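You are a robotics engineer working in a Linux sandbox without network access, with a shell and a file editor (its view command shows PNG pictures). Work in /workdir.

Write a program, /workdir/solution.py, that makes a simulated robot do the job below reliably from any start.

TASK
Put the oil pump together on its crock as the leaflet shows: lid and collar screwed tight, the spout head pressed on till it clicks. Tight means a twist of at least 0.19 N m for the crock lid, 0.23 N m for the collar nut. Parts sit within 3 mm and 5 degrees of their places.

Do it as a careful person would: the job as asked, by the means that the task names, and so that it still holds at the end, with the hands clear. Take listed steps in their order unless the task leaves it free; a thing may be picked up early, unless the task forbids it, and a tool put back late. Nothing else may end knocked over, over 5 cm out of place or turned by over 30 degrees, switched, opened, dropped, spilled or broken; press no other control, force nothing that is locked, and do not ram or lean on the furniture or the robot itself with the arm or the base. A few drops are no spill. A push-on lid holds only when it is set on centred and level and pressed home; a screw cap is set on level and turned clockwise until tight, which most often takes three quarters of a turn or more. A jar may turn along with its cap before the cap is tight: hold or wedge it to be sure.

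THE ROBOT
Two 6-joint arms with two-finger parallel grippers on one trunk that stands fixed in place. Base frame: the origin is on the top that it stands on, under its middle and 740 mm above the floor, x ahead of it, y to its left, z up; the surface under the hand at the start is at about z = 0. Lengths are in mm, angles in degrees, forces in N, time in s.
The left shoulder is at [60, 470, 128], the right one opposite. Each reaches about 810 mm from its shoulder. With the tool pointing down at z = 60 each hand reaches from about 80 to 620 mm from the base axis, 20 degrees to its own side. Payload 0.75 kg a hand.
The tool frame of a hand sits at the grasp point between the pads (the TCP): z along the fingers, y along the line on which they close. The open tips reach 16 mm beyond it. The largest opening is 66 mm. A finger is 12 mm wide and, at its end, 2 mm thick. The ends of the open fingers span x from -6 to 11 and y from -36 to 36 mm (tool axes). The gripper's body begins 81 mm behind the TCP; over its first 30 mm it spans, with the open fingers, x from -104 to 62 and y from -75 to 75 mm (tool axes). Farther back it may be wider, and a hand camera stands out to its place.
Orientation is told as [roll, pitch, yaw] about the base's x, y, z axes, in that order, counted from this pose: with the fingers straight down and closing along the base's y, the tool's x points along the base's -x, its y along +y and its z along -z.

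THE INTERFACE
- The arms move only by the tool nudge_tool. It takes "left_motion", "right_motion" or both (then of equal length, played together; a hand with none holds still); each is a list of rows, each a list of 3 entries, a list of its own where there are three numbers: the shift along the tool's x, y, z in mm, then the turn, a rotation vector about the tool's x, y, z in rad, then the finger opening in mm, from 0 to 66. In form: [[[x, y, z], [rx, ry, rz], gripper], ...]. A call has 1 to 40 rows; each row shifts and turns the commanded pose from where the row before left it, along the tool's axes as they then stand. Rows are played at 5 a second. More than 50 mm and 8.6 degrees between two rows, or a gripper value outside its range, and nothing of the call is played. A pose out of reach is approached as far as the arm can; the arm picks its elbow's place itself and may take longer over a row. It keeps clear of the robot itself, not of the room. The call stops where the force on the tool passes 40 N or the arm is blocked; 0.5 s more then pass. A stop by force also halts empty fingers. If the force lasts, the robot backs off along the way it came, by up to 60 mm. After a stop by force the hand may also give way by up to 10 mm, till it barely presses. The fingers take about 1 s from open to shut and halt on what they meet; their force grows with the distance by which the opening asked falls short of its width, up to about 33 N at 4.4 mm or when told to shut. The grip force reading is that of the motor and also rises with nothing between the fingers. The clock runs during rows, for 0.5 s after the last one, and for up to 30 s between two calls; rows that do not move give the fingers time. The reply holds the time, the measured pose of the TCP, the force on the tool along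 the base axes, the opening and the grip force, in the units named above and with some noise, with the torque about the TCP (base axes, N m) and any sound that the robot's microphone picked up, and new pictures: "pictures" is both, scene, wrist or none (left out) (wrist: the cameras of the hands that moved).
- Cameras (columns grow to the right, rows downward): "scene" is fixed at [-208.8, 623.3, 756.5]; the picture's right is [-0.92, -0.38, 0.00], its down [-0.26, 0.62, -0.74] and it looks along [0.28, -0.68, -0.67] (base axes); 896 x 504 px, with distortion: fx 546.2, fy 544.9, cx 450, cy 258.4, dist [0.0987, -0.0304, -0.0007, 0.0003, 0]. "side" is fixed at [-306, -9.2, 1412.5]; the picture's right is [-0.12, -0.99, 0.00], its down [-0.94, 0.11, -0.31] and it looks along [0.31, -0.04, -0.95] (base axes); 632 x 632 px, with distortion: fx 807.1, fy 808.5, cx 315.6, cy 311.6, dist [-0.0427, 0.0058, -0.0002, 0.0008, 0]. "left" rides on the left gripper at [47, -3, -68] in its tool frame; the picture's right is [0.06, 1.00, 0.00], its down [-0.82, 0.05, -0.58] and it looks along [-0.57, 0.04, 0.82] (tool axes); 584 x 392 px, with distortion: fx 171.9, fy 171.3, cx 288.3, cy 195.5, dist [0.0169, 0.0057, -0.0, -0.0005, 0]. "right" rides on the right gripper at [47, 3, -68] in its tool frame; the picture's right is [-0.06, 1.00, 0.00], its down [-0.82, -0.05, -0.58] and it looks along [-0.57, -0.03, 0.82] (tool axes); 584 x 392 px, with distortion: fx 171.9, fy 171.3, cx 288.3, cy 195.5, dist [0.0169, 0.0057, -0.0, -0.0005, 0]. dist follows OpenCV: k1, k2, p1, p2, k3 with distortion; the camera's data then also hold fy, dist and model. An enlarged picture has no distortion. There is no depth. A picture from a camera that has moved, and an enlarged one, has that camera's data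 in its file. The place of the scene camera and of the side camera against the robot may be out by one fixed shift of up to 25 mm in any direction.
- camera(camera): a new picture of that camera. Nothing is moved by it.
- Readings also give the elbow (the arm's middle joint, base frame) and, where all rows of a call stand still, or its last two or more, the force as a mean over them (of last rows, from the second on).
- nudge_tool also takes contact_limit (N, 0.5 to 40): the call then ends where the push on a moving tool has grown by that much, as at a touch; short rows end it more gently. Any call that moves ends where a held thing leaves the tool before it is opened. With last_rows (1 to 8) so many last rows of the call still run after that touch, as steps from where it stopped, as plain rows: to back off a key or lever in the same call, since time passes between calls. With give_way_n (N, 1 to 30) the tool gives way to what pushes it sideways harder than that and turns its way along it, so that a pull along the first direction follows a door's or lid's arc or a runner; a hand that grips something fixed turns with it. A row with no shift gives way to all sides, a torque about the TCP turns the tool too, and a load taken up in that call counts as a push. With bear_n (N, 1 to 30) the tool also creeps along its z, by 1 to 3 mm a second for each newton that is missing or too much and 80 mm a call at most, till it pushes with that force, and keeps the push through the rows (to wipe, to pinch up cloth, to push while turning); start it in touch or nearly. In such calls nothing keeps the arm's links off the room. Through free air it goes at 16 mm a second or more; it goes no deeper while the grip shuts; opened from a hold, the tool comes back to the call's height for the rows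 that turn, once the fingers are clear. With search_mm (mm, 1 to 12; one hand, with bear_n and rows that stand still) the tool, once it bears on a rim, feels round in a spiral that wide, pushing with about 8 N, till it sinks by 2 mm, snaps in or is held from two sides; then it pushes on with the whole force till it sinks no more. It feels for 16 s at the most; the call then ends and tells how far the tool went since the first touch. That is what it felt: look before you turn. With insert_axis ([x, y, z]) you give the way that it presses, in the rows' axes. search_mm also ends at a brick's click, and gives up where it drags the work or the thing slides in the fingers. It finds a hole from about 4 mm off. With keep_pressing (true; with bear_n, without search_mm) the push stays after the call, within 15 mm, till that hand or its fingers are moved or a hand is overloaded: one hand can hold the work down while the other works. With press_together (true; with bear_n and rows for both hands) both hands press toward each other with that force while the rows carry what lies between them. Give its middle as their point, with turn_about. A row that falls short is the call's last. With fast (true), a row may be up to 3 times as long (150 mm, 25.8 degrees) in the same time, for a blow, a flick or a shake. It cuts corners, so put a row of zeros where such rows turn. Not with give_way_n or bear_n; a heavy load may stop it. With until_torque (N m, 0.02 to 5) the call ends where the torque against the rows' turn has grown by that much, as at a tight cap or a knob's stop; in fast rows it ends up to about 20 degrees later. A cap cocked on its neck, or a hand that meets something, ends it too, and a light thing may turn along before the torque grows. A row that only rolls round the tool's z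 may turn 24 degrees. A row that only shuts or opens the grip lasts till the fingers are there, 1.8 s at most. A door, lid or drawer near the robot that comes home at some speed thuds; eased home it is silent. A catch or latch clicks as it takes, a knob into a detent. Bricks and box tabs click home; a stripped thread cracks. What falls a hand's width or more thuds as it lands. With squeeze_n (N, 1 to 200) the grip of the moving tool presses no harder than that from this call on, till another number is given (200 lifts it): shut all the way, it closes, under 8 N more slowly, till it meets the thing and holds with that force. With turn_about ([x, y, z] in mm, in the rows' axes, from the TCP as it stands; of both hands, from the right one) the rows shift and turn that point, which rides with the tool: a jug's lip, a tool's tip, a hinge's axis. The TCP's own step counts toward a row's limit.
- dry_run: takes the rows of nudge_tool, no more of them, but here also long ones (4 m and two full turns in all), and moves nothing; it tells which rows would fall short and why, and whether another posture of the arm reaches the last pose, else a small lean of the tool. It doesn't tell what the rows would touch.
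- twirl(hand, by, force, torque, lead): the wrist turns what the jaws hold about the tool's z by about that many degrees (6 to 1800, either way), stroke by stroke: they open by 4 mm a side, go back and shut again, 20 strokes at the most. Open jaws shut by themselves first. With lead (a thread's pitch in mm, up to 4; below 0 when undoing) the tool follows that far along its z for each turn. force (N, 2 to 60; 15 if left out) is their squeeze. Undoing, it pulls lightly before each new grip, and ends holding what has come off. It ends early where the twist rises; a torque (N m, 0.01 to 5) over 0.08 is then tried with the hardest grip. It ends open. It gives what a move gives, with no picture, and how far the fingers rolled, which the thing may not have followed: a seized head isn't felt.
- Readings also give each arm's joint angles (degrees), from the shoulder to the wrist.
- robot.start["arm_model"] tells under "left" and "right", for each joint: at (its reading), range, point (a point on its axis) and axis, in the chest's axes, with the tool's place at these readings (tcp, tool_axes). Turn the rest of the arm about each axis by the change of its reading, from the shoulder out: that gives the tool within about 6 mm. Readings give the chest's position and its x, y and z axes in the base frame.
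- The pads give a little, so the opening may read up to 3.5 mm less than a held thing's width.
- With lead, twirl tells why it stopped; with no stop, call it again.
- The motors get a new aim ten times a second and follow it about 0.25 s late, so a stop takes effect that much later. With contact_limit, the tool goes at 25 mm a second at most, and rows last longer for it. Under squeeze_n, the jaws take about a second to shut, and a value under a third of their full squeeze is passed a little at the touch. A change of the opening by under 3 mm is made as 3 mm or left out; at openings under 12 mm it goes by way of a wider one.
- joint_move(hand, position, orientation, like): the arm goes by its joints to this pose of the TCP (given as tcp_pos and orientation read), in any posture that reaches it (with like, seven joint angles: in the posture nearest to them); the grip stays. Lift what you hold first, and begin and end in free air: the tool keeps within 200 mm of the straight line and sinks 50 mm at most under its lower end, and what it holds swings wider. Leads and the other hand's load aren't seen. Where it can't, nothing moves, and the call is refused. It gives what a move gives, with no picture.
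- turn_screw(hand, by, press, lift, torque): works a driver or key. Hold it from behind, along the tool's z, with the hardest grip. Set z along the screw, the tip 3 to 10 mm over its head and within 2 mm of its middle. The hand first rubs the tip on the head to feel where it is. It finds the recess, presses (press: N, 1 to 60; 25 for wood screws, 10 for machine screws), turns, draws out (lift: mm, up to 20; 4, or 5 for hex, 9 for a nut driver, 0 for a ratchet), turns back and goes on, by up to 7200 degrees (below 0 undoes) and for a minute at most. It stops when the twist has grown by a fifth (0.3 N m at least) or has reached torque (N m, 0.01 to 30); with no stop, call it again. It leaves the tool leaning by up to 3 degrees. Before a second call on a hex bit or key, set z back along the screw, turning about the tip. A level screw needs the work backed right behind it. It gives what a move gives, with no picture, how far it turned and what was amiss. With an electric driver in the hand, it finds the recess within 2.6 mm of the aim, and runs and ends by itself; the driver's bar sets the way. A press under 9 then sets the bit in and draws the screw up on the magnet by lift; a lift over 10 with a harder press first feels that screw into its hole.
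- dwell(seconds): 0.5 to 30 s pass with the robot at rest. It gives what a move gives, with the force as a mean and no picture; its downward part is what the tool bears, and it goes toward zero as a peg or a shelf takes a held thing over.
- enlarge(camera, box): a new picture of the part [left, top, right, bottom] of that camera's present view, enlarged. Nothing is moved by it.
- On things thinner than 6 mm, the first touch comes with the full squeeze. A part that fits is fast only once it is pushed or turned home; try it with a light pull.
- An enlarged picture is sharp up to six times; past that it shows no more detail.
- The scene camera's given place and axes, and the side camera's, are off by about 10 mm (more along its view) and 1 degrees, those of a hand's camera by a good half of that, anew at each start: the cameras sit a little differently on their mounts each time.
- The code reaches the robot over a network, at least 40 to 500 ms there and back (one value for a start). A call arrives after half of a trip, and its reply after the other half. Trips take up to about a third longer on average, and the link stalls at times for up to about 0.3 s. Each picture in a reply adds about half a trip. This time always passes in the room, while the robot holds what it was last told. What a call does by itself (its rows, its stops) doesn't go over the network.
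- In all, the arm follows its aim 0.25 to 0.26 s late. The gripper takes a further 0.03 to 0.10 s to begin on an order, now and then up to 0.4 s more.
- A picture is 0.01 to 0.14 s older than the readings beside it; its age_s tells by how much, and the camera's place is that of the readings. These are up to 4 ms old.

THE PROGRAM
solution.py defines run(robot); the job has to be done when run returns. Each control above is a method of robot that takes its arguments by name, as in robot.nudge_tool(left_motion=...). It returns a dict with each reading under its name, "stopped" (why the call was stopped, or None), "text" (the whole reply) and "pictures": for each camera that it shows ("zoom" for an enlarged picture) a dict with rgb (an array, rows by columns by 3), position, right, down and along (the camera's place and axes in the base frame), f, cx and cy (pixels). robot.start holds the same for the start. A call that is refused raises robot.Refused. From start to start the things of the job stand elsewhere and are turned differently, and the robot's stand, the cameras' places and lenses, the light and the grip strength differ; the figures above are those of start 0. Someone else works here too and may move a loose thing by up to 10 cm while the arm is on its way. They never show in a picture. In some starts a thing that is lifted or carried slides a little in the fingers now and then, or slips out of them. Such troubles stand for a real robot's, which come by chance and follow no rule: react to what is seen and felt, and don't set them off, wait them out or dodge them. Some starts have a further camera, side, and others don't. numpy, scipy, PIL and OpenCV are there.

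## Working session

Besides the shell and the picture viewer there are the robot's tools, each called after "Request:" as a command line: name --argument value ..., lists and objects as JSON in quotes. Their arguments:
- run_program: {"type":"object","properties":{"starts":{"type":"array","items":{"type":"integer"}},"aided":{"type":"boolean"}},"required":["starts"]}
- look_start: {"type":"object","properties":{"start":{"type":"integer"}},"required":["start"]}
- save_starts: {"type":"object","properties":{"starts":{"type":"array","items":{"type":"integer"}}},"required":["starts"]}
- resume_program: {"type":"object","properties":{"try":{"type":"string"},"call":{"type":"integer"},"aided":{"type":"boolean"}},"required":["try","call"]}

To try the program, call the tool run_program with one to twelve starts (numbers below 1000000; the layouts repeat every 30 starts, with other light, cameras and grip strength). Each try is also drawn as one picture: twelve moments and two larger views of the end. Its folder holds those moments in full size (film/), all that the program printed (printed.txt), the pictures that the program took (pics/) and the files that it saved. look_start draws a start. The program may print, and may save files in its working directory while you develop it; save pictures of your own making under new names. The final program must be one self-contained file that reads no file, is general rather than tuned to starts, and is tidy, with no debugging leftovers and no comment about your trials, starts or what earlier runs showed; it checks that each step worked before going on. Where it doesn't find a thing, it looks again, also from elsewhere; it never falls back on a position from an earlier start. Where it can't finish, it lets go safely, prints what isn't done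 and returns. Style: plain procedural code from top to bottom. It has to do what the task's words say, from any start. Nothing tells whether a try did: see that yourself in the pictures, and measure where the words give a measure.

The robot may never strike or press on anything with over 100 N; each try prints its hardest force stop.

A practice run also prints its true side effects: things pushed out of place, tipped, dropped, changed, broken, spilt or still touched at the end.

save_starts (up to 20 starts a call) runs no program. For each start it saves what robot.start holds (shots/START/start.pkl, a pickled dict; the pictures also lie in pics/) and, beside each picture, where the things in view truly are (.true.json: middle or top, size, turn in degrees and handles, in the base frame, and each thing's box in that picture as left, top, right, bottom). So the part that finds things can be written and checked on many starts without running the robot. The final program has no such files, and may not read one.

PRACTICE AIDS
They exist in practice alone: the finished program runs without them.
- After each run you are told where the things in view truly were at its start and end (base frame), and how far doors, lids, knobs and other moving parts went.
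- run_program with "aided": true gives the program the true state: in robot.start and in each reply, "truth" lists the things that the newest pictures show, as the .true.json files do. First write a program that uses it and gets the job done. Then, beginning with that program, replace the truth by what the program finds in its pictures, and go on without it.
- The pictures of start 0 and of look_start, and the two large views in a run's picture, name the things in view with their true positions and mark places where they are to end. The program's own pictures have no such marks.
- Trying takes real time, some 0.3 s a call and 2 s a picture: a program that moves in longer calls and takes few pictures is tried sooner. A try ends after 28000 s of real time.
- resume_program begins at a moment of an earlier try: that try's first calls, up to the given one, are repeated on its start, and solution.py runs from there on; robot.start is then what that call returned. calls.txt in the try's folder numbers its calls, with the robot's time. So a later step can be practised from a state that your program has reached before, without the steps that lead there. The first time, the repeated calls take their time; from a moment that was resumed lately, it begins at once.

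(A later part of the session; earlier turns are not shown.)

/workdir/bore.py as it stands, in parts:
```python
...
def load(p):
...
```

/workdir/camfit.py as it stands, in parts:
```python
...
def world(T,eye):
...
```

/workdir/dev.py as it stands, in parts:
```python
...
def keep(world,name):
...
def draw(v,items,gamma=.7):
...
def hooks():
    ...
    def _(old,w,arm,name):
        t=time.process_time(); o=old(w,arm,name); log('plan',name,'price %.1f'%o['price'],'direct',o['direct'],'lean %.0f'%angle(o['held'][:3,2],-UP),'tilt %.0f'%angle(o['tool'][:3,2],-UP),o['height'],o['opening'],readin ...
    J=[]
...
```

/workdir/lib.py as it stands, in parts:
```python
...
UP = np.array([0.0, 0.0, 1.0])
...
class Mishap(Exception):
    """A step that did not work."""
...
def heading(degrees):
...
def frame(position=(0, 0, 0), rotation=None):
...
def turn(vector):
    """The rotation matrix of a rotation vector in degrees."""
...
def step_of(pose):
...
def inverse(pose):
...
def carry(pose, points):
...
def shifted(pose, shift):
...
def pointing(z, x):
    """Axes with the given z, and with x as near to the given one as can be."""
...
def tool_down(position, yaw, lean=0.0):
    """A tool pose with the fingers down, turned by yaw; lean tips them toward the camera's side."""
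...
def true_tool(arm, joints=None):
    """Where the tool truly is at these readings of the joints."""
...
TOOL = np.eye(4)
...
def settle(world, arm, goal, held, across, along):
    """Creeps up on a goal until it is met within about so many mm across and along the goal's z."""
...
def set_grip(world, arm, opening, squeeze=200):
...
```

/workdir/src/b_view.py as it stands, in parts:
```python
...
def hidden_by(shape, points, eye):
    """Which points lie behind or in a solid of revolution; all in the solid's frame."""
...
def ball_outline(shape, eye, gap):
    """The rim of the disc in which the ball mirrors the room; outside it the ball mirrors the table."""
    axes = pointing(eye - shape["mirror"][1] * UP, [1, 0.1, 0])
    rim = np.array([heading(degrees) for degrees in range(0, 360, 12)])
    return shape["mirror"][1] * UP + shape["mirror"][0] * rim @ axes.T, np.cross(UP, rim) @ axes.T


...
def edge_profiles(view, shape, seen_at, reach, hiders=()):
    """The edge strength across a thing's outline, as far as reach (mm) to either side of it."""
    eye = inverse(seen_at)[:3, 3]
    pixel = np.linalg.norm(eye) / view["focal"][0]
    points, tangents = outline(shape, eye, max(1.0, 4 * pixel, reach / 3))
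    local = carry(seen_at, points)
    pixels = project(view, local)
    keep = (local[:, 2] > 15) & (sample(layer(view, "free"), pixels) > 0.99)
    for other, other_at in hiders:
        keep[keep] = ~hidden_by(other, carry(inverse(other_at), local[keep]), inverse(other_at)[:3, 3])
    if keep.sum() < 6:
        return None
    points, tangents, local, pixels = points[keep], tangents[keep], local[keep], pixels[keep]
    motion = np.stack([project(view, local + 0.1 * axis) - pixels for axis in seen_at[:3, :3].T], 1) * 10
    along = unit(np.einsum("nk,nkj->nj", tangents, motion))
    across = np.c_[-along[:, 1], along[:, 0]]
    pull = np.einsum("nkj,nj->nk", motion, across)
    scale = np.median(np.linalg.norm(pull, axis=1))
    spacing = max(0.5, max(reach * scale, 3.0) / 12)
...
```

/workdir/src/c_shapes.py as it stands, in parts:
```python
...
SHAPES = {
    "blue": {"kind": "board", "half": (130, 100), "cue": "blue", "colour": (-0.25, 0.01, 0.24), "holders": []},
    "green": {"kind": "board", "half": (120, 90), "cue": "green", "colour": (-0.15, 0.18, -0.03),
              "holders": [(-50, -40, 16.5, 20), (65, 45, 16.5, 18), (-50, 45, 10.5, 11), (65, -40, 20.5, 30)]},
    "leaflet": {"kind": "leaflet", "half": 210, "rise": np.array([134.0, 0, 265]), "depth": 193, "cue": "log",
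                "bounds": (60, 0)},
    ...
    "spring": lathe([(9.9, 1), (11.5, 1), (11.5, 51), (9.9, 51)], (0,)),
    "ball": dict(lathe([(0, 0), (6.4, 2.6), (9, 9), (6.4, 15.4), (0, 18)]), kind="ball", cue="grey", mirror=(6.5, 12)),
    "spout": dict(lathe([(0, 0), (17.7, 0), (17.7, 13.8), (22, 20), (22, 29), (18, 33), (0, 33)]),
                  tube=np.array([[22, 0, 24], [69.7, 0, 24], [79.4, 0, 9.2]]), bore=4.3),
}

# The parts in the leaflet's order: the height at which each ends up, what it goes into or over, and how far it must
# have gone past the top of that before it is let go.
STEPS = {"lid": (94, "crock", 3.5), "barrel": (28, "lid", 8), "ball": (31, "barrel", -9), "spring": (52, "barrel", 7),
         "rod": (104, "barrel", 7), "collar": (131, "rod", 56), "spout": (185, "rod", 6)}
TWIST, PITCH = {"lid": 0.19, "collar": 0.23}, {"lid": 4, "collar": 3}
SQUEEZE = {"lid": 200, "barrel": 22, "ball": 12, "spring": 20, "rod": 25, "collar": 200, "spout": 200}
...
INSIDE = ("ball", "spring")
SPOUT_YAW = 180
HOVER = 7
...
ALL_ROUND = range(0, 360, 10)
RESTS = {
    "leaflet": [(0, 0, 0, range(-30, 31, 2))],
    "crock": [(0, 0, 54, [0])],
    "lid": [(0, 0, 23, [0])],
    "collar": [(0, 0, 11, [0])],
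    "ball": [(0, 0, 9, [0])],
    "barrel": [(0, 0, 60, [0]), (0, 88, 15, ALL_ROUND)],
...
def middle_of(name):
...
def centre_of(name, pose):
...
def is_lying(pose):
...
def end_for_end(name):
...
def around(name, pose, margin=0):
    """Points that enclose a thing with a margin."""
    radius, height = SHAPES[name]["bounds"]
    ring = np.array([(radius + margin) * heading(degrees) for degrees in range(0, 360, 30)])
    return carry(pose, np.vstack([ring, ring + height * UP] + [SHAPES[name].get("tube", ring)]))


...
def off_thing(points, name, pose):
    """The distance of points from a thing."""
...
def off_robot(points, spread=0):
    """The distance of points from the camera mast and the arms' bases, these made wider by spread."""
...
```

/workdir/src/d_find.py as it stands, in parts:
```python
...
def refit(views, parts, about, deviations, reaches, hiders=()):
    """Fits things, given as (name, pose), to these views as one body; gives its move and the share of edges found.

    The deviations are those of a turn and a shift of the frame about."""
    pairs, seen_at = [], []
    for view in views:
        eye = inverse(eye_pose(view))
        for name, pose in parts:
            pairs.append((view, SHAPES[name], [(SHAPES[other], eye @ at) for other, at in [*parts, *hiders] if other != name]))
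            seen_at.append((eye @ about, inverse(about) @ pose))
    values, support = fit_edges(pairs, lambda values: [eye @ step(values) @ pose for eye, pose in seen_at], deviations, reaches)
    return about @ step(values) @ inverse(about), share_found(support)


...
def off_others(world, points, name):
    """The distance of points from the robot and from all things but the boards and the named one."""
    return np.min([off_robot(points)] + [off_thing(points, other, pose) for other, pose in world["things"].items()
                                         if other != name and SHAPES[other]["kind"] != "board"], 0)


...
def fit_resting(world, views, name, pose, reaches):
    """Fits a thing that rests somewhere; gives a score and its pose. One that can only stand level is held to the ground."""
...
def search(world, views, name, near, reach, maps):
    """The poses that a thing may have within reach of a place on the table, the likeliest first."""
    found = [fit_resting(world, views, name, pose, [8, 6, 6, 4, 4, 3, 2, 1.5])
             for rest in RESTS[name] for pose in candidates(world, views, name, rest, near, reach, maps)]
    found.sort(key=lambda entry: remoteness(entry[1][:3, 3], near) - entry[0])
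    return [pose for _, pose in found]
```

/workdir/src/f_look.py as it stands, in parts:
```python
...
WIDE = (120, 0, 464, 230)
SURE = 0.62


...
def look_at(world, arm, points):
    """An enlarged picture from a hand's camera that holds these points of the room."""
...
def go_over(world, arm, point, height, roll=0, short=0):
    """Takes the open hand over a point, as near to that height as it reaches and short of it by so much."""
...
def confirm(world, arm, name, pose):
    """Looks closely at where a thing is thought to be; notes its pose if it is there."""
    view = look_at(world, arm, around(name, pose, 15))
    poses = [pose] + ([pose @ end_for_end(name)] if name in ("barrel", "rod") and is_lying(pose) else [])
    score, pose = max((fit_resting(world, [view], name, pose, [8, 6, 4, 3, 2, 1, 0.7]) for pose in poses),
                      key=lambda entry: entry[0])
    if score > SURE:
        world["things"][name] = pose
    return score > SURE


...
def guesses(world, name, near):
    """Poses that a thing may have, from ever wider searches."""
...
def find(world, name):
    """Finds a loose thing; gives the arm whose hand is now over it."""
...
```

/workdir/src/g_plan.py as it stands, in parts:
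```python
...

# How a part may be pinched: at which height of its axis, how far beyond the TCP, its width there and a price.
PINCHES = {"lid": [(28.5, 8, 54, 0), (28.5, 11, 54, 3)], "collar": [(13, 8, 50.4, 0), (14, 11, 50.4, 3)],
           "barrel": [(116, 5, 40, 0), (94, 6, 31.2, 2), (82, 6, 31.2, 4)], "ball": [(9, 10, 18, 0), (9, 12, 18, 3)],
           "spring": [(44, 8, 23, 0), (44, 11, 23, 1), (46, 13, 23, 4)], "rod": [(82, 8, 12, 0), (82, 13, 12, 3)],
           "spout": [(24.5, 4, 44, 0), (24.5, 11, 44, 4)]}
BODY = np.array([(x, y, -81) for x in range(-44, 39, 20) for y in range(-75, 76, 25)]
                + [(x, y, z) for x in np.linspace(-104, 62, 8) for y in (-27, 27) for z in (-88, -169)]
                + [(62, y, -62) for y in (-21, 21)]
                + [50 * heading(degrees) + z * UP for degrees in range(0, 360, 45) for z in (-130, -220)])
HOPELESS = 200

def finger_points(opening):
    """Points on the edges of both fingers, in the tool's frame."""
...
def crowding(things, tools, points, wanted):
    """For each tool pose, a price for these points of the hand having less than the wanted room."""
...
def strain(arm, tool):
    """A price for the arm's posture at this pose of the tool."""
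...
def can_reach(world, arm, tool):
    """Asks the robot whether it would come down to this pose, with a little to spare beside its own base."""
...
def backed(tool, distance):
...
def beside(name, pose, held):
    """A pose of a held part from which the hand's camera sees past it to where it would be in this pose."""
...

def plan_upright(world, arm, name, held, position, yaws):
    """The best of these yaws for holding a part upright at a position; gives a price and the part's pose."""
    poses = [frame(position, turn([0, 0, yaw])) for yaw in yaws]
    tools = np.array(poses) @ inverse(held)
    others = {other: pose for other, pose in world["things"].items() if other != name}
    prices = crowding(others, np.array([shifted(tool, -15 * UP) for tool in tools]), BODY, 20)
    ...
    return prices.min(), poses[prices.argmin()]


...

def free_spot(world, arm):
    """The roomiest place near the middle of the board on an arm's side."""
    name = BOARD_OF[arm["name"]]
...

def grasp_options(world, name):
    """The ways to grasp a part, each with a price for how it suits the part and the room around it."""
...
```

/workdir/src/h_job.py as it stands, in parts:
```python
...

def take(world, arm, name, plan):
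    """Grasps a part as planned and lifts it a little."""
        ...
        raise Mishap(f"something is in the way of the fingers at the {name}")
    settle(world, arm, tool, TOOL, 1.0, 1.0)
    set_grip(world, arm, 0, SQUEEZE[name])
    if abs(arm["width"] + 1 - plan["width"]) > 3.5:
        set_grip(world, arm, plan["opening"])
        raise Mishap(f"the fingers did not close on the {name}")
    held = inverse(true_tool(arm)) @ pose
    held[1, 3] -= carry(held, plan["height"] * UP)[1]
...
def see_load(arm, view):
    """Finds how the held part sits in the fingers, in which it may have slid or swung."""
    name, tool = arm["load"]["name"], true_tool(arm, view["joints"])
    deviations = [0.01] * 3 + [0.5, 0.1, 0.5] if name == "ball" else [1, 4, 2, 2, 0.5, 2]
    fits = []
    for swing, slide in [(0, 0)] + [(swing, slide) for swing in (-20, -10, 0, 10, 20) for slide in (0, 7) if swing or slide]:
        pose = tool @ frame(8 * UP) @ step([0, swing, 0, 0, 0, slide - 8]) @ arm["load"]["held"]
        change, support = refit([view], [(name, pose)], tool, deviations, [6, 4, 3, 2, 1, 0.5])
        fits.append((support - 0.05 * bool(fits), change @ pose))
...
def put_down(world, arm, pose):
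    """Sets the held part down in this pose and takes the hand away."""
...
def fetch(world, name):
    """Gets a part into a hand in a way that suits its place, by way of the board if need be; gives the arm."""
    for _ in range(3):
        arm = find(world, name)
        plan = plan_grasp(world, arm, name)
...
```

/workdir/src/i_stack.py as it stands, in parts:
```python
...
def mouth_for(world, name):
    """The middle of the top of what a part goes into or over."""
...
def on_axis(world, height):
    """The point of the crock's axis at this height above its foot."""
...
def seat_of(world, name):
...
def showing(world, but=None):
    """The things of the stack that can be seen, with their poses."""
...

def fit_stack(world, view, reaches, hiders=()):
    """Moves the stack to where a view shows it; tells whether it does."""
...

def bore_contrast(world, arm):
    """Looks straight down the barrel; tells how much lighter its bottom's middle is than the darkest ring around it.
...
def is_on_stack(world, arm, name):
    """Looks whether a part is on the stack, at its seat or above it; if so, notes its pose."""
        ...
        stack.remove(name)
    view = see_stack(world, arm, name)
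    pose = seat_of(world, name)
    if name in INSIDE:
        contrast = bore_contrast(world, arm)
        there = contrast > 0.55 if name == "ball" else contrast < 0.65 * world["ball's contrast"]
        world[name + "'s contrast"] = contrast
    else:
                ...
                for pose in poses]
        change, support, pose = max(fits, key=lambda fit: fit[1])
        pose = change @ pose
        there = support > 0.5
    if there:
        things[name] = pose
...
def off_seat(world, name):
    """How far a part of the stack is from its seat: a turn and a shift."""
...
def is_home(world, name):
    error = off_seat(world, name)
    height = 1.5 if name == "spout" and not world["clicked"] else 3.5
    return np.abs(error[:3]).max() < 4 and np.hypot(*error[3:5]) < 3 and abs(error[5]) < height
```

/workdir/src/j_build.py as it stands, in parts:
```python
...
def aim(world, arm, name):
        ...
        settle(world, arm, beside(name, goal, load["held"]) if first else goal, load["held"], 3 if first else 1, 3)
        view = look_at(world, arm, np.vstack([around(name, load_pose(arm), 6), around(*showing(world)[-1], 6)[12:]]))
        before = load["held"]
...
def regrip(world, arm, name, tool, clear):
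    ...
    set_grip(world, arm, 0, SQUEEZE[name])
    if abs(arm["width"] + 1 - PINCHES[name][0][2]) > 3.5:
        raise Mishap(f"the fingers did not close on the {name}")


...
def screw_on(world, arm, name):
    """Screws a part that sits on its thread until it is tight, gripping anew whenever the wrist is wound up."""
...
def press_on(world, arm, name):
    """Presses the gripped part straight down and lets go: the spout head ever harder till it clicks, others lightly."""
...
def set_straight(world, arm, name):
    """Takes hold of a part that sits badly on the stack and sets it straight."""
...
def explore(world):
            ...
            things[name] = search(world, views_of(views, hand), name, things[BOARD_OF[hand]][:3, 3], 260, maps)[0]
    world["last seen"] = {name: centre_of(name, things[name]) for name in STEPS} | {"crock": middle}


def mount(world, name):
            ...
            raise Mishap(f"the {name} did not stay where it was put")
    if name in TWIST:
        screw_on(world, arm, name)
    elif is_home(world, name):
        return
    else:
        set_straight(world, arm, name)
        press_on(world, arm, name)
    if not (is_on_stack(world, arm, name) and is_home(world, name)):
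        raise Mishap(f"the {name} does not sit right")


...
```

```bash
cd /workdir && cut -c1-420 runs/027_start6/trace.txt | head -60
```

```text
[146]   fit crock+lid [ 0.  -0.  -0.   0.1 -3.   0.5] 0.81 at [193.8 -25.6  96.1]
[148]   fit barrel [-0.   0.3  0.2 -0.4  0.7 -1.4] 0.79 at [  40.4 -335.8   13.9]
[148]   score barrel 1 1.00 [  40.4 -335.8   13.9] tilt 91
[148]   (fit) barrel [-0.6  5.8  0.3  5.   1.2 -2.2] 0.58
[148]   score barrel 1 0.74 [ -73.4 -347.1   17.8] tilt 95
[148] KEPT w_found
[148] 30
[148] 22.7 82 lean 48 tilt 43 [ -43.  -344.    19.6] [154.    7.9 139.2 -17.6  73.4 164.2] 8 right hand would fall short: row 7, 8 (row 7: the arm would meet the robot's body; short by 39.0 mm and 1.0 degrees; no clear posture reaches the last pose from here; it does with the tool turned by [-22.0, 0.0, -20.0] degrees about the base axes)
[148] 23.2 94 lean 72 tilt 19 [ -52.2 -344.9   19.7] [145.3  -8.4 147.3 -10.3  57.6 151. ] 7 right hand would fall short: row 6, 7 (row 6: the arm would meet the robot's body; short by 17.0 mm and 0.0 degrees; no clear posture reaches the last pose from here; it does with the tool turned by [-14.0, 0.0, -5.0] degrees about the base axes)
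[148] 23.4 94 lean 60 tilt 31 [ -53.6 -345.    19.7] [151.2   0.3 142.2 -14.4  66.  159.3] 7 right hand would fall short: row 6, 7 (row 6: the arm would meet the robot's body; short by 29.0 mm and 0.0 degrees; no clear posture reaches the last pose from here; it does with the tool turned by [-26.0, -1.0, -15.0] degrees about the base axes)
[148] 23.6 82 lean 48 tilt 43 [ -47.4 -344.4   15.5] [154.4   9.2 138.5 -17.4  73.  -15.3] 6 right hand would fall short: row 5, 6 (row 5: the arm would meet the robot's body; short by 41.0 mm and 1.0 degrees; no clear posture reaches the last pose from here; it does with the tool turned by [-15.0, -22.0, -14.0] degrees about the base axes)
[148] 23.8 116 lean 48 tilt 43 [ -80.6 -347.6   14.5] [157.7  13.1 132.4 -14.9  75.7 -14.3] 6 right hand would fall short: row 5, 6 (row 5: the arm would meet the robot's body; short by 41.0 mm and 1.0 degrees; no clear posture reaches the last pose from here; it does with the tool turned by [-15.0, -22.0, -14.0] degrees about the base axes)
[148] 24.4 94 lean 48 tilt 43 [ -55.  -345.1   19.5] [155.3   9.3 137.1 -16.7  74.4 164.6] 8 right hand would fall short: row 7, 8 (row 7: the arm would meet the robot's body; short by 42.0 mm and 1.0 degrees; no clear posture reaches the last pose from here; it does with the tool turned by [-22.0, 0.0, -20.0] degrees about the base axes)
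[148] 24.6 82 lean 72 tilt 19 [ -40.3 -343.7   19.8] [143.1 -10.1 149.  -11.   57.2 149.4] 7 right hand would fall short: row 6, 7 (row 6: the arm would meet the robot's body; short by 12.0 mm and 0.0 degrees; no clear posture reaches the last pose from here; it does with the tool turned by [-14.0, 0.0, -5.0] degrees about the base axes)
[148] 24.8 82 lean 60 tilt 31 [ -41.7 -343.8   19.8] [149.6  -1.3 144.1 -15.3  65.3 158.4] 7 right hand would fall short: row 6, 7 (row 6: the arm would meet the robot's body; short by 26.0 mm and 0.0 degrees; no clear posture reaches the last pose from here; it does with the tool turned by [-26.0, -1.0, -15.0] degrees about the base axes)
[148] 24.9 116 lean 48 tilt 43 [ -76.2 -347.2   18.5] [157.3  11.9 133.1 -15.2  76.1 165.3] 8 right hand would fall short: row 7, 8 (row 7: the arm would meet the robot's body; short by 42.0 mm and 1.0 degrees; no clear posture reaches the last pose from here; it does with the tool turned by [-22.0, -1.0, -20.0] degrees about the base axes)
[148] 25.5 94 lean 48 tilt 43 [ -59.4 -345.6   15.4] [155.7  10.6 136.4 -16.4  74.  -14.9] 6 right hand would fall short: row 5, 6 (row 5: the arm would meet the robot's body; short by 43.0 mm and 1.0 degrees; no clear posture reaches the last pose from here; it does with the tool turned by [-15.0, -22.0, -14.0] degrees about the base axes)
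[148] 26.3 116 lean 36 tilt 55 [ -77.4 -347.3   18.2] [159.7  20.6 128.  -16.6  84.8 168.3] 8 right hand would fall short: row 7, 8 (row 7: the arm would meet the robot's body; short by 51.0 mm and 1.0 degrees; no clear posture reaches the last pose from here; it does with the tool turned by [-17.0, 0.0, -25.0] degrees about the base axes)
[148] 26.7 82 lean 36 tilt 55 [ -44.3 -344.1   19.1] [156.9  17.2 134.4 -19.1  81.4 168.2] 8 right hand would fall short: row 7, 8 (row 7: the arm would meet the robot's body; short by 51.0 mm and 1.0 degrees; no clear posture reaches the last pose from here; it does with the tool turned by [-17.0, 0.0, -25.0] degrees about the base axes)
[148] 28.4 116 lean 72 tilt 19 [ -73.8 -347.    18.5] [148.7  -5.2 144.1  -9.2  58.1 153.7] 7 right hand would fall short: row 6, 7 (row 6: the arm would meet the robot's body; short by 22.0 mm and 0.0 degrees; no clear posture reaches the last pose from here; it does with the tool turned by [-14.0, 0.0, -5.0] degrees about the base axes)
[148] 28.5 116 lean 60 tilt 31 [ -75.  -347.1   18.7] [153.8   3.2 138.5 -12.9  67.2 160.7] 7 right hand would fall short: row 6, 7 (row 6: the arm would meet the robot's body; short by 29.0 mm and 0.0 degrees; no clear posture reaches the last pose from here; it does with the tool turned by [-26.0, -1.0, -15.0] degrees about the base axes)
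[148] 28.5 94 lean 36 tilt 55 [ -56.3 -345.3   19. ] [158.   18.4 132.1 -18.1  82.7 168.2] 8 right hand would fall short: row 7, 8 (row 7: the arm would meet the robot's body; short by 52.0 mm and 1.0 degrees; no clear posture reaches the last pose from here; it does with the tool turned by [-17.0, 0.0, -24.0] degrees about the base axes)
```

```bash
cd /workdir && python - <<'E'
def sub(path,old,new,count=1):
    s=open(path).read(); assert old in s,(path,old); open(path,'w').write(s.replace(old,new,count))
# hiders ride with the thing that is fitted
sub('src/b_view.py','''        keep[keep] = ~hidden_by(other, carry(inverse(other_at), local[keep]), inverse(other_at)[:3, 3])
''','''        keep[keep] = ~hidden_by(other, carry(inverse(other_at), points[keep]), carry(inverse(other_at), eye))
''')
sub('src/b_view.py','''    """The edge strength across a thing's outline, as far as reach (mm) to either side of it."""''',
'''    """The edge strength across a thing's outline, as far as reach (mm) to either side of it.

    The hiders are shapes that may be in front of it, with their poses in its frame."""''')
sub('src/d_find.py','''            pairs.append((view, SHAPES[name], [(SHAPES[other], eye @ at) for other, at in [*parts, *hiders] if other != name]))
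''','''            others = [(SHAPES[other], inverse(pose) @ at) for other, at in [*parts, *hiders] if other != name]
            pairs.append((view, SHAPES[name], others))
''')
# ball: its own outline when held
sub('src/b_view.py','''    """The rim of the disc in which the ball mirrors the room; outside it the ball mirrors the table."""
    axes = pointing(eye - shape["mirror"][1] * UP, [1, 0.1, 0])
    rim = np.array([heading(degrees) for degrees in range(0, 360, 12)])
    return shape["mirror"][1] * UP + shape["mirror"][0] * rim @ axes.T, np.cross(UP, rim) @ axes.T
''','''    """The rim of a disc that faces the eye."""
    radius, height = shape["disc"]
    axes = pointing(eye - height * UP, [1, 0.1, 0])
    rim = np.array([heading(degrees) for degrees in range(0, 360, 12)])
    return height * UP + radius * rim @ axes.T, np.cross(UP, rim) @ axes.T
''')
sub('src/c_shapes.py','kind="ball", cue="grey", mirror=(6.5, 12)),','kind="ball", cue="grey", disc=(6.5, 12)),')
sub('src/c_shapes.py','''bore=4.3),
}
''','''bore=4.3),
}
# At rest, the ball's rim mirrors the table and only the grey disc inside it stands out; in the fingers its rim shows.
SHAPES["held ball"] = dict(SHAPES["ball"], cue="log", disc=(9, 9))
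''')
sub('src/c_shapes.py','(-50, 45, 10.5, 11)','(-50, 45, 11, 11.5)')
sub('src/c_shapes.py','''    return carry(pose, np.vstack([ring, ring + height * UP] + [SHAPES[name].get("tube", ring)]))''',
'''    return carry(pose, np.vstack([ring + z * UP for z in np.linspace(0, height, 5)] + [SHAPES[name].get("tube", ring)]))''')
sub('src/j_build.py','around(*showing(world)[-1], 6)[12:]','around(*showing(world)[-1], 6)')
sub('src/h_job.py','''    deviations = [0.01] * 3 + [0.5, 0.1, 0.5] if name == "ball" else [1, 4, 2, 2, 0.5, 2]
''','''    shape, deviations = ("held ball", [0.01] * 3 + [1, 0.1, 1]) if name == "ball" else (name, [1, 4, 2, 2, 0.5, 2])
''')
sub('src/h_job.py','refit([view], [(name, pose)], tool, deviations, [6, 4, 3, 2, 1, 0.5])','refit([view], [(shape, pose)], tool, deviations, [3, 2, 1] if name == "ball" else [6, 4, 3, 2, 1, 0.5])')
sub('src/f_look.py','''    if score > SURE:
        world["things"][name] = pose
    return score > SURE
''','''    sure = score > (0.5 if name == "ball" else 0.62)
    if sure:
        world["things"][name] = pose
    return sure
''')
sub('src/f_look.py','SURE = 0.62\n','')
# searching for the stack
sub('src/d_find.py','''    """The distance of points from the robot and from all things but the boards and the named one."""
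    return np.min([off_robot(points)] + [off_thing(points, other, pose) for other, pose in world["things"].items()
                                         if other != name and SHAPES[other]["kind"] != "board"], 0)
''','''    """The distance of points from the robot and from all things but the boards and the named one with what is on it."""
    own = world["stack"] if name in world["stack"] else [name]
    return np.min([off_robot(points)] + [off_thing(points, other, pose) for other, pose in world["things"].items()
                                         if other not in own and SHAPES[other]["kind"] != "board"], 0)
''')
sub('src/d_find.py','''    found = [fit_resting(world, views, name, pose, [8, 6, 6, 4, 4, 3, 2, 1.5])
             for rest in RESTS[name] for pose''','''    rests = RESTS["lid on the crock" if name == "lid" and name in world["stack"] else name]
    found = [fit_resting(world, views, name, pose, [8, 6, 6, 4, 4, 3, 2, 1.5])
             for rest in rests for pose''')
sub('src/c_shapes.py','''    "lid": [(0, 0, 23, [0])],
''','''    "lid": [(0, 0, 23, [0])],
    "lid on the crock": [(0, 0, 117, [0])],
''')
s=open('src/i_stack.py').read()
a=s.index('def fit_stack'); b=s.index('def bore_contrast')
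s=s[:a]+'''def move_stack(world, change):
    for name in world["stack"]:
        world["things"][name] = change @ world["things"][name]


def fit_stack(world, view, reaches, hiders=(), toppings=((),)):
    """Moves the stack to where a view shows it, with the best suited of these further parts; tells whether it does."""
    fits = [refit([view], [*showing(world), *topping], world["things"]["crock"], [0.01] * 3 + [reaches[0]] * 2 + [2],
                  reaches, hiders) for topping in toppings]
    change, support = max(fits, key=lambda fit: fit[1])
    if support > 0.45:
        move_stack(world, change)
        world["last seen"]["crock"] = on_axis(world, 0)
    return support > 0.45


def see_stack(world, arm, newcomer=None):
    """Finds the stack with an empty hand; gives the picture. A newcomer is a part that may be on top of it."""
    things, before = world["things"], world["last seen"]["crock"]
    for guess in guesses(world, "lid" if "lid" in world["stack"] else "crock", before):
        move_stack(world, frame((guess[:3, 3] - on_axis(world, 0)) * [1, 1, 0]))
        toppings = [[(newcomer, shifted(seat_of(world, newcomer), over * UP))] for over in (0, 8) if newcomer]
        go_over(world, arm, on_axis(world, 0), 215, short=20)
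        view = look_at(world, arm, np.vstack([around(*thing, 12) for thing in sum(toppings, showing(world))]))
        if fit_stack(world, view, [12, 10, 8, 6, 4, 2, 1], (), [(), *toppings]):
            world["stack seen by"] = arm["name"]
            return view
        move_stack(world, frame(before - things["crock"][:3, 3]))
    raise Mishap("the crock is nowhere to be seen")


'''+s[b:]
s=s.replace('see_stack(world, arm, name)\n','see_stack(world, arm, None if name in INSIDE else name)\n')
s=s.replace('''        there = contrast > 0.55 if name == "ball" else contrast < 0.65 * world["ball's contrast"]
''','''        there = contrast > 0.4 if name == "ball" else contrast < 0.75 * world["ball's contrast"]
''')
s=s.replace('''        change, support, pose = max(fits, key=lambda fit: fit[1])
        pose = change @ pose
        there = support > 0.5
''','''        change, support, pose = max(fits, key=lambda fit: fit[1] + 0.05 * (fit[2] is poses[0]))
        pose, there = change @ pose, support > 0.42
        if there:
            fit_stack(world, view, [2, 1], [(name, pose)])
''')
s=s.replace('''    height = 1.5 if name == "spout" and not world["clicked"] else 3.5
    return np.abs(error[:3]).max() < 4 and np.hypot(*error[3:5]) < 3 and abs(error[5]) < height
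''','''    height = 1.5 if name == "spout" and not world["clicked"] else 7 if name == "rod" else 3.5
    return np.abs(error[:3]).max() < 4 and abs(error[5]) < height
''')
open('src/i_stack.py','w').write(s)
sub('src/j_build.py','''    if name in TWIST:
        screw_on(world, arm, name)
    elif is_home(world, name):
        return
    else:
        set_straight(world, arm, name)
        press_on(world, arm, name)
    if not (is_on_stack(world, arm, name) and is_home(world, name)):
        raise Mishap(f"the {name} does not sit right")
''','''    if name in TWIST or not is_home(world, name):
        if name in TWIST:
            screw_on(world, arm, name)
        else:
            set_straight(world, arm, name)
            press_on(world, arm, name)
        if not (is_on_stack(world, arm, name) and is_home(world, name)):
            raise Mishap(f"the {name} does not sit right")
    world["things"][name] = seat_of(world, name)
''')
sub('src/j_build.py','''    world["last seen"] = {name: centre_of(name, things[name]) for name in STEPS} | {"crock": middle}
''','''    world["last seen"] = {name: centre_of(name, things[name]) for name in STEPS} | {"crock": middle * [1, 1, 0]}
''')
# planning
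s=open('src/g_plan.py').read()
a=s.index('# How a part may be pinched'); b=s.index('BODY =')
s=s[:a]+'''# How a part may be pinched: at which height of its axis, how far beyond the TCP, its width there and a price.
PINCHES = {"lid": [(28.5, 8, 54, 0), (28.5, 11, 54, 3)],
           "collar": [(13, 8, 50.4, 0), (14, 11, 50.4, 3)],
           "barrel": [(116, 5, 40, 0), (94, 6, 31.2, 2), (82, 6, 31.2, 4), (94, 12, 31.2, 6), (65, 12, 31.2, 14),
                      (35, 12, 31.2, 25)],
           "ball": [(9, 10, 18, 0), (9, 13, 18, 3)],
           "spring": [(44, 8, 23, 0), (44, 11, 23, 1), (46, 13, 23, 4), (30, 12, 23, 12)],
           "rod": [(82, 8, 12, 0), (82, 13, 12, 3), (60, 13, 12, 12)],
           "spout": [(24.5, 4, 44, 0), (24.5, 11, 44, 4)]}
'''+s[b:]
a=s.index('def plan_upright'); b=s.index('def free_spot')
s=s[:a]+'''def others_than(world, name):
    return {other: pose for other, pose in world["things"].items() if other != name}


def plan_entry(world, arm, name, held):
    """How to hold a part just over the opening that it goes into; gives a price and the part's pose."""
    yaws = [SPOUT_YAW] if name == "spout" else ALL_ROUND
    poses = np.array([frame(mouth_for(world, name) + HOVER * UP, turn([0, 0, yaw])) for yaw in yaws])
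    prices = crowding(others_than(world, name), shifted(poses, -15 * UP) @ inverse(held), BODY, 20)
    prices += [sum(strain(arm, at @ inverse(held)) for at in (pose, beside(name, pose, held))) for pose in poses]
    return prices.min(), poses[prices.argmin()]


'''+s[b:]
a=s.index('def grasp_options')
s=s[:a]+'''def plan_rest(world, arm, name, grasp, attitude):
    """How to set a part down on the board with this attitude, in any yaw; gives a price and the part's pose."""
    poses = np.array([frame(rotation=turn([0, 0, yaw]) @ attitude) @ inverse(middle_of(name)) for yaw in ALL_ROUND])
    poses = shifted(poses, free_spot(world, arm) - around(name, poses[0])[:, 2].min() * UP)
    tools, others = poses @ inverse(grasp["held"]), others_than(world, name)
    prices = crowding(others, shifted(poses, 8 * UP), around(name, TOOL), 8) + crowding(others, tools, BODY, 20)
    prices += crowding(others, tools, finger_points(grasp["opening"]), 3) + [strain(arm, tool) for tool in tools]
    return prices.min(), poses[prices.argmin()]


def grasp_options(world, arm, name):
    """The ways to grasp a part, each with a price for how it suits the part, the arm and the room around it."""
    things, options = world["things"], []
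    pose = things[name]
    ends = [TOOL, end_for_end(name)] if name == "spring" and is_lying(pose) else [TOOL]
    leans = range(-96, 97, 12) if is_lying(pose) else range(-48, 73, 12)
    ways = [(end, spin, lean) for end in ends for spin in ALL_ROUND for lean in leans
            if (pose @ end @ tool_down(UP, spin, lean))[2, 2] < -0.3]
    leans = np.array([lean for _, _, lean in ways])
    for height, depth, width, price in PINCHES[name]:
        grasps = [tool_down(height * UP, spin, lean) @ frame([-1 if name in TWIST else -3, 0, -depth]) for _, spin, lean in ways]
        tools = np.array([pose @ end @ grasp for (end, _, _), grasp in zip(ways, grasps)])
        tilts = np.degrees(np.arccos(np.clip(-tools[:, 2, 2], -1, 1)))
        prices = price + (tilts / 30) ** 2 + (leans / np.where(leans > 0, 30, 20)) ** 2 + 10 * tools[:, 2, 1] ** 2
        prices += (4 if name in TWIST else 2) * (leans != 0)
        prices += crowding(things, tools, BODY, 20) + crowding(things, backed(tools, 55), BODY, 20)
        prices += crowding(things, tools, finger_points(width + 2), 3)
        openings = np.minimum([width + 24, width + 12], 66)
        rooms = np.array([extra + sum(crowding(things, backed(tools, back), finger_points(opening), 6) for back in (0, 25))
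                          for opening, extra in zip(openings, (0, 2))])
        prices += rooms.min(0)
        for k in np.nonzero(prices < HOPELESS)[0]:
            price = prices[k] + strain(arm, tools[k]) + strain(arm, backed(tools[k], 55))
            price += 4 * sum(np.linalg.norm(step_of(inverse(tool) @ tools[k])) < 25 for tool in world["tried"])
            options.append({"price": price, "tool": tools[k], "held": inverse(grasps[k]), "end": ways[k][0],
                            "height": height, "width": width, "opening": openings[rooms[:, k].argmin()]})
    return sorted((option for option in options if option["price"] < HOPELESS), key=lambda option: option["price"])


def plan_route(world, arm, name, grasp):
    """Where a part can go from a grasp: straight to its place, or else onto the board, upright or as it rests.

    Gives a price and the attitude in which it is to be set down, if any."""
    pose = world["things"][name] @ grasp["end"]
    routes = [(plan_entry(world, arm, name, grasp["held"])[0], None)]
    if routes[0][0] > 15:
        routes.append((15 + plan_rest(world, arm, name, grasp, np.eye(3))[0], np.eye(3)))
        if is_lying(pose) and np.linalg.norm(centre_of(name, pose) - free_spot(world, arm)) > 40:
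            routes.append((30 + plan_rest(world, arm, name, grasp, pose[:3, :3])[0], pose[:3, :3]))
    return min(routes, key=lambda route: route[0])


def plan_grasp(world, arm, name):
    """The best grasp that the arm can reach."""
    options = grasp_options(world, arm, name)
    for first in range(0, min(len(options), 400), 80):
        batch = options[first:first + 80]
        for option in batch:
            price, option["rest"] = plan_route(world, arm, name, option)
            option["price"] += price
        for option in sorted(batch, key=lambda option: option["price"])[:50]:
            if option["price"] < HOPELESS and can_reach(world, arm, option["tool"]):
                world["tried"].append(option["tool"])
                return option
    raise Mishap(f"there is no room to grasp the {name}")
'''
open('src/g_plan.py','w').write(s)
s=open('src/h_job.py').read()
a=s.index('    for _ in range(3):\n        arm = find')
s=s[:a]+'''    for _ in range(4):
        arm = find(world, name)
        plan = plan_grasp(world, arm, name)
        take(world, arm, name, plan)
        if plan["rest"] is None:
            return arm
        put_down(world, arm, plan_rest(world, arm, name, arm["load"], plan["rest"])[1])
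    raise Mishap(f"the {name} can't be held as its place needs")
'''
s=s.replace('''    settle(world, arm, tool, TOOL, 1.0, 1.0)
    set_grip(world, arm, 0, SQUEEZE[name])
    if abs(arm["width"] + 1 - plan["width"]) > 3.5:
        set_grip(world, arm, plan["opening"])
        raise Mishap(f"the fingers did not close on the {name}")
''','''    for higher in (0, 2, 4):
        settle(world, arm, backed(tool, higher), TOOL, 1.0, 1.0)
        set_grip(world, arm, 0, SQUEEZE[name])
        if arm["width"] < plan["width"] + 1:
            break
        set_grip(world, arm, plan["opening"])
    check_grip(arm, name, plan["width"])
''')
s=s.replace('''def take(world''','''def check_grip(arm, name, width):
    if not width - 5 < arm["width"] < width + 1:
        raise Mishap(f"the fingers did not close on the {name}")


def take(world''')
open('src/h_job.py','w').write(s)
sub('src/j_build.py','''    if abs(arm["width"] + 1 - PINCHES[name][0][2]) > 3.5:
        raise Mishap(f"the fingers did not close on the {name}")
''','''    check_grip(arm, name, PINCHES[name][0][2])
''')
sub('dev.py',"'direct',o['direct'],","'rest',None if o['rest'] is None else round(o['rest'][2,2],1),'depth %.0f'%carry(o['held'],o['height']*UP)[2],")
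E
python build.py; cat > b3.py <<'E'
from bore import *
import re
class Done(Exception): pass
for run in sys.argv[1:]:
    tx=open(f'runs/{run}/trace.txt').read()
    for p in sorted(glob.glob(f'runs/{run}/views/*.pkl')):
        v,rgb,things,stack=load(p); n=int(p[-8:-4])
        L=v['arm']['load']
        if L and L['name']=='ball':
            b=carry(L['held'],9*UP); see_load(v['arm'],v); print(run,n,'held ball',b,carry(L['held'],9*UP))
            cv2.imwrite('v/hb_%s_%d.jpg'%(run,n),draw(v,[('held ball',true_tool(v['arm'],v['joints'])@L['held'])]))
        if L is None and re.search(r'\[%d\]   fit crock'%n,tx) and not re.search(r'\[%d\]   score'%n,tx):
            nxt=list(STEPS)[len(stack)-1] if len(stack)<8 else None
            if nxt is None or nxt in INSIDE or np.hypot(*(things['crock'][:2,3]-[187,-20]))>52 or abs(things['crock'][2,3])>6: continue
            if nxt not in things or np.hypot(*(things[nxt]-things['crock'])[:2,3])>20: continue
            w={'things':things,'stack':stack,'last seen':{'crock':things['crock'][:3,3]},'clicked':True}
            lib.go_over=lambda *a,**k:None; lib.look_at=lambda *a:v; lib.guesses=lambda w,n,near:[w['things']['crock']]
            S=[]; f0=refit
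            def f1(*a): r=f0(*a); S.append(round(r[1],2)); return r
            lib.refit=f1
            try: r=is_on_stack(w,v['arm'],nxt); print(run,n,nxt,r,off_seat(w,nxt),things['crock'][:3,3],S)
            except Mishap as e: print(run,n,nxt,e,S)
            lib.refit=f0
E
python b3.py 026_start15 026_start3 026_start5 026_start6 025_start0 023_start0 023_start1 | cut -c1-200
```

```text
026_start15 97 lid True [-0.5  0.2 -0.  -0.1  0.2  8.9] [186.5 -20.6   2.6] [0.2, 0.72, 0.74, 0.42, 0.42, 0.64, 0.64, 0.63]
026_start15 105 lid True [-0.4  0.1  0.  -0.1  0.5  5.3] [186.4 -20.7   6. ] [0.21, 0.72, 0.26, 0.67, 0.67, 0.67, 0.67, 0.53]
026_start15 107 lid the crock is nowhere to be seen [0.22, 0.22, 0.24]
026_start15 163 lid True [-0.4  0.1 -0.  -0.   0.2  8.1] [186.2 -20.5   3.3] [0.19, 0.72, 0.75, 0.42, 0.65, 0.65, 0.65, 0.61]
026_start15 165 lid the crock is nowhere to be seen [0.22, 0.22, 0.23]
026_start15 221 lid True [-0.5  0.1  0.  -0.   0.2  8.2] [186.4 -20.7   3.3] [0.2, 0.72, 0.75, 0.42, 0.66, 0.66, 0.66, 0.61]
026_start15 223 lid the crock is nowhere to be seen [0.21, 0.23, 0.23]
026_start15 281 lid the crock is nowhere to be seen [0.22, 0.23, 0.23]
026_start15 337 lid True [-0.5  0.1 -0.  -0.   0.2  6.8] [186.3 -20.6   4.6] [0.19, 0.72, 0.34, 0.64, 0.64, 0.64, 0.64, 0.58]
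026_start15 339 lid the crock is nowhere to be seen [0.23, 0.24, 0.24]
026_start15 395 lid True [-0.5  0.1 -0.  -0.   0.2  8.3] [186.3 -20.5   3. ] [0.18, 0.72, 0.75, 0.42, 0.65, 0.65, 0.65, 0.63]
026_start15 397 lid the crock is nowhere to be seen [0.21, 0.21, 0.22]
026_start3 94 lid True [-0.4 -0.1 -0.  -0.2 -0.   7.7] [192.3 -21.1   3.1] [0.24, 0.74, 0.77, 0.44, 0.44, 0.64, 0.64, 0.64]
026_start3 102 lid True [-0.3 -0.1 -0.  -0.2  0.1  8.4] [192.3 -21.    2.7] [0.19, 0.74, 0.77, 0.43, 0.43, 0.64, 0.64, 0.69]
026_start3 104 lid the crock is nowhere to be seen [0.22, 0.21, 0.23]
026_start3 144 lid True [-0.4 -0.1 -0.  -0.2 -0.1  7.9] [192.2 -21.    3.3] [0.2, 0.75, 0.78, 0.44, 0.44, 0.65, 0.65, 0.68]
026_start3 160 lid True [-0.3 -0.1 -0.  -0.2  0.2  7.1] [192.5 -20.9   4.2] [0.19, 0.73, 0.22, 0.64, 0.64, 0.64, 0.64, 0.63]
026_start3 162 lid the crock is nowhere to be seen [0.19, 0.21, 0.22]
026_start3 202 lid True [-0.4 -0.1 -0.  -0.2  0.1  8.2] [192.2 -21.2   2.9] [0.19, 0.75, 0.77, 0.42, 0.42, 0.65, 0.65, 0.66]
026_start3 206 lid True [-0.4 -0.1 -0.  -0.2 -0.1  7.7] [192.3 -21.3   3.3] [0.23, 0.74, 0.76, 0.45, 0.46, 0.63, 0.63, 0.62]
026_start3 210 lid True [-0.4 -0.  -0.  -0.2 -0.1  8. ] [192.1 -21.2   3. ] [0.24, 0.74, 0.77, 0.45, 0.45, 0.64, 0.64, 0.64]
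026_start3 258 lid True [-0.3 -0.  -0.  -0.2  0.2  0.5] [192.3 -21.8   2.9] [0.33, 0.76, 0.74, 0.64, 0.64, 0.64, 0.64, 0.63]
026_start3 331 barrel True [-0.1 -0.2  0.  -0.6 -0.6  1.7] [192.8 -24.9   2.4] [0.57, 0.65, 0.61, 0.54, 0.53, 0.28, 0.18, 0.7]
026_start3 376 held ball [ 2.9 -0.  10.1] [ 3.2 -0.1 11.2]
026_start3 382 held ball [ 6.   0.1 12.3] [ 6.5  0.1 13.6]
026_start3 542 rod True [ 2.3 -0.9 -0.  -1.  -0.4  5.7] [192.6 -24.7   1.9] [0.65, 0.65, 0.63, 0.62, 0.61, 0.59, 0.42, 0.67]
026_start3 563 rod True [ 0.5 -0.3 -0.   0.1 -0.1  3.8] [192.6 -24.9   2.3] [0.65, 0.67, 0.67, 0.7, 0.67, 0.67, 0.43, 0.67]
026_start3 565 rod True [-0.2  0.   0.  -0.1 -0.9  3.5] [192.4 -24.9   1.9] [0.63, 0.66, 0.64, 0.64, 0.62, 0.61, 0.47, 0.65]
026_start3 584 rod True [-0.2 -0.   0.  -0.5  0.   3.4] [193.  -26.    2.3] [0.59, 0.61, 0.6, 0.69, 0.67, 0.67, 0.5, 0.56]
026_start3 586 rod the crock is nowhere to be seen [0.43, 0.43, 0.42]
026_start3 611 rod the crock is nowhere to be seen [0.2, 0.2, 0.21]
026_start3 621 rod the crock is nowhere to be seen [0.23, 0.22, 0.22]
026_start3 623 rod the crock is nowhere to be seen [0.23, 0.24, 0.23]
026_start3 663 rod the crock is nowhere to be seen [0.22, 0.23, 0.22]
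026_start3 667 rod the crock is nowhere to be seen [0.24, 0.24, 0.25]
026_start3 669 rod the crock is nowhere to be seen [0.16, 0.2, 0.22]
026_start3 679 rod the crock is nowhere to be seen [0.13, 0.16, 0.17]
026_start3 681 rod the crock is nowhere to be seen [0.17, 0.14, 0.13]
026_start3 725 rod the crock is nowhere to be seen [0.16, 0.18, 0.18]
026_start3 727 rod the crock is nowhere to be seen [0.23, 0.23, 0.23]
026_start3 779 rod the crock is nowhere to be seen [0.07, 0.08, 0.13]
026_start3 797 rod the crock is nowhere to be seen [0.11, 0.11, 0.11]
026_start3 799 rod the crock is nowhere to be seen [0.41, 0.41, 0.41]
026_start3 843 rod the crock is nowhere to be seen [0.33, 0.33, 0.33]
026_start5 95 lid True [-0.4 -0.   0.   0.1 -0.4  9.8] [140.1 -21.   -0.8] [0.24, 0.8, 0.82, 0.5, 0.73, 0.73, 0.73, 0.75]
026_start5 145 lid True [-0.4 -0.1  0.   0.2 -0.4  0. ] [140.1 -21.6   1.3] [0.35, 0.82, 0.8, 0.71, 0.71, 0.71, 0.71, 0.75]
026_start5 216 barrel True [-0.3  0.   0.  -0.3 -0.9  1.6] [141.5 -20.8  -0.9] [0.65, 0.8, 0.72, 0.72, 0.73, 0.73, 0.32, 0.82]
026_start6 90 lid True [-0.2  0.   0.   0.2 -0.   7.7] [193.3 -21.5   1.2] [0.26, 0.76, 0.79, 0.66, 0.67, 0.67, 0.67, 0.68]
026_start6 143 lid True [-0.2  0.2 -0.  -0.   0.2  0.6] [193.8 -22.8   1. ] [0.35, 0.79, 0.77, 0.69, 0.69, 0.69, 0.67, 0.69]
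025_start0 579 spout True [-2.  -5.5  0.6  0.1  0.3  6.5] [192.5 -23.2   2.1] [0.63, 0.64, 0.64, 0.8, 0.84, 0.84, 0.42, 0.75]
025_start0 606 spout True [  -1.7    0.9 -114.7    0.2   -0.1    5.8] [192.7 -23.5   2.3] [0.62, 0.6, 0.64, 0.8, 0.8, 0.8, 0.8, 0.73]
025_start0 633 spout True [-1.4 -1.   0.5  0.8  0.2 -0.4] [192.6 -23.6   2.3] [0.66, 0.76, 0.61, 0.78, 0.78, 0.78, 0.38, 0.78]
025_start0 635 spout True [-1.4 -0.9  0.6  0.8  0.3 -0.3] [192.5 -23.6   2.2] [0.63, 0.75, 0.59, 0.8, 0.8, 0.81, 0.4, 0.75]
025_start0 653 spout True [-1.1 -0.8  0.5  0.4  0.  -0.4] [192.6 -23.6   2.4] [0.65, 0.77, 0.52, 0.8, 0.8, 0.8, 0.4, 0.78]
023_start0 247 held ball [2.9 0.  9.7] [3.5 0.  7.9]
023_start0 254 held ball [1.8 0.1 9.2] [3.6 0.1 7.4]
023_start1 288 held ball [ 2.8  0.  10.3] [ 1.8 -0.1 11.9]
023_start1 296 held ball [ 2.5 -0.   9.8] [ 2.7 -0.   9.1]
```

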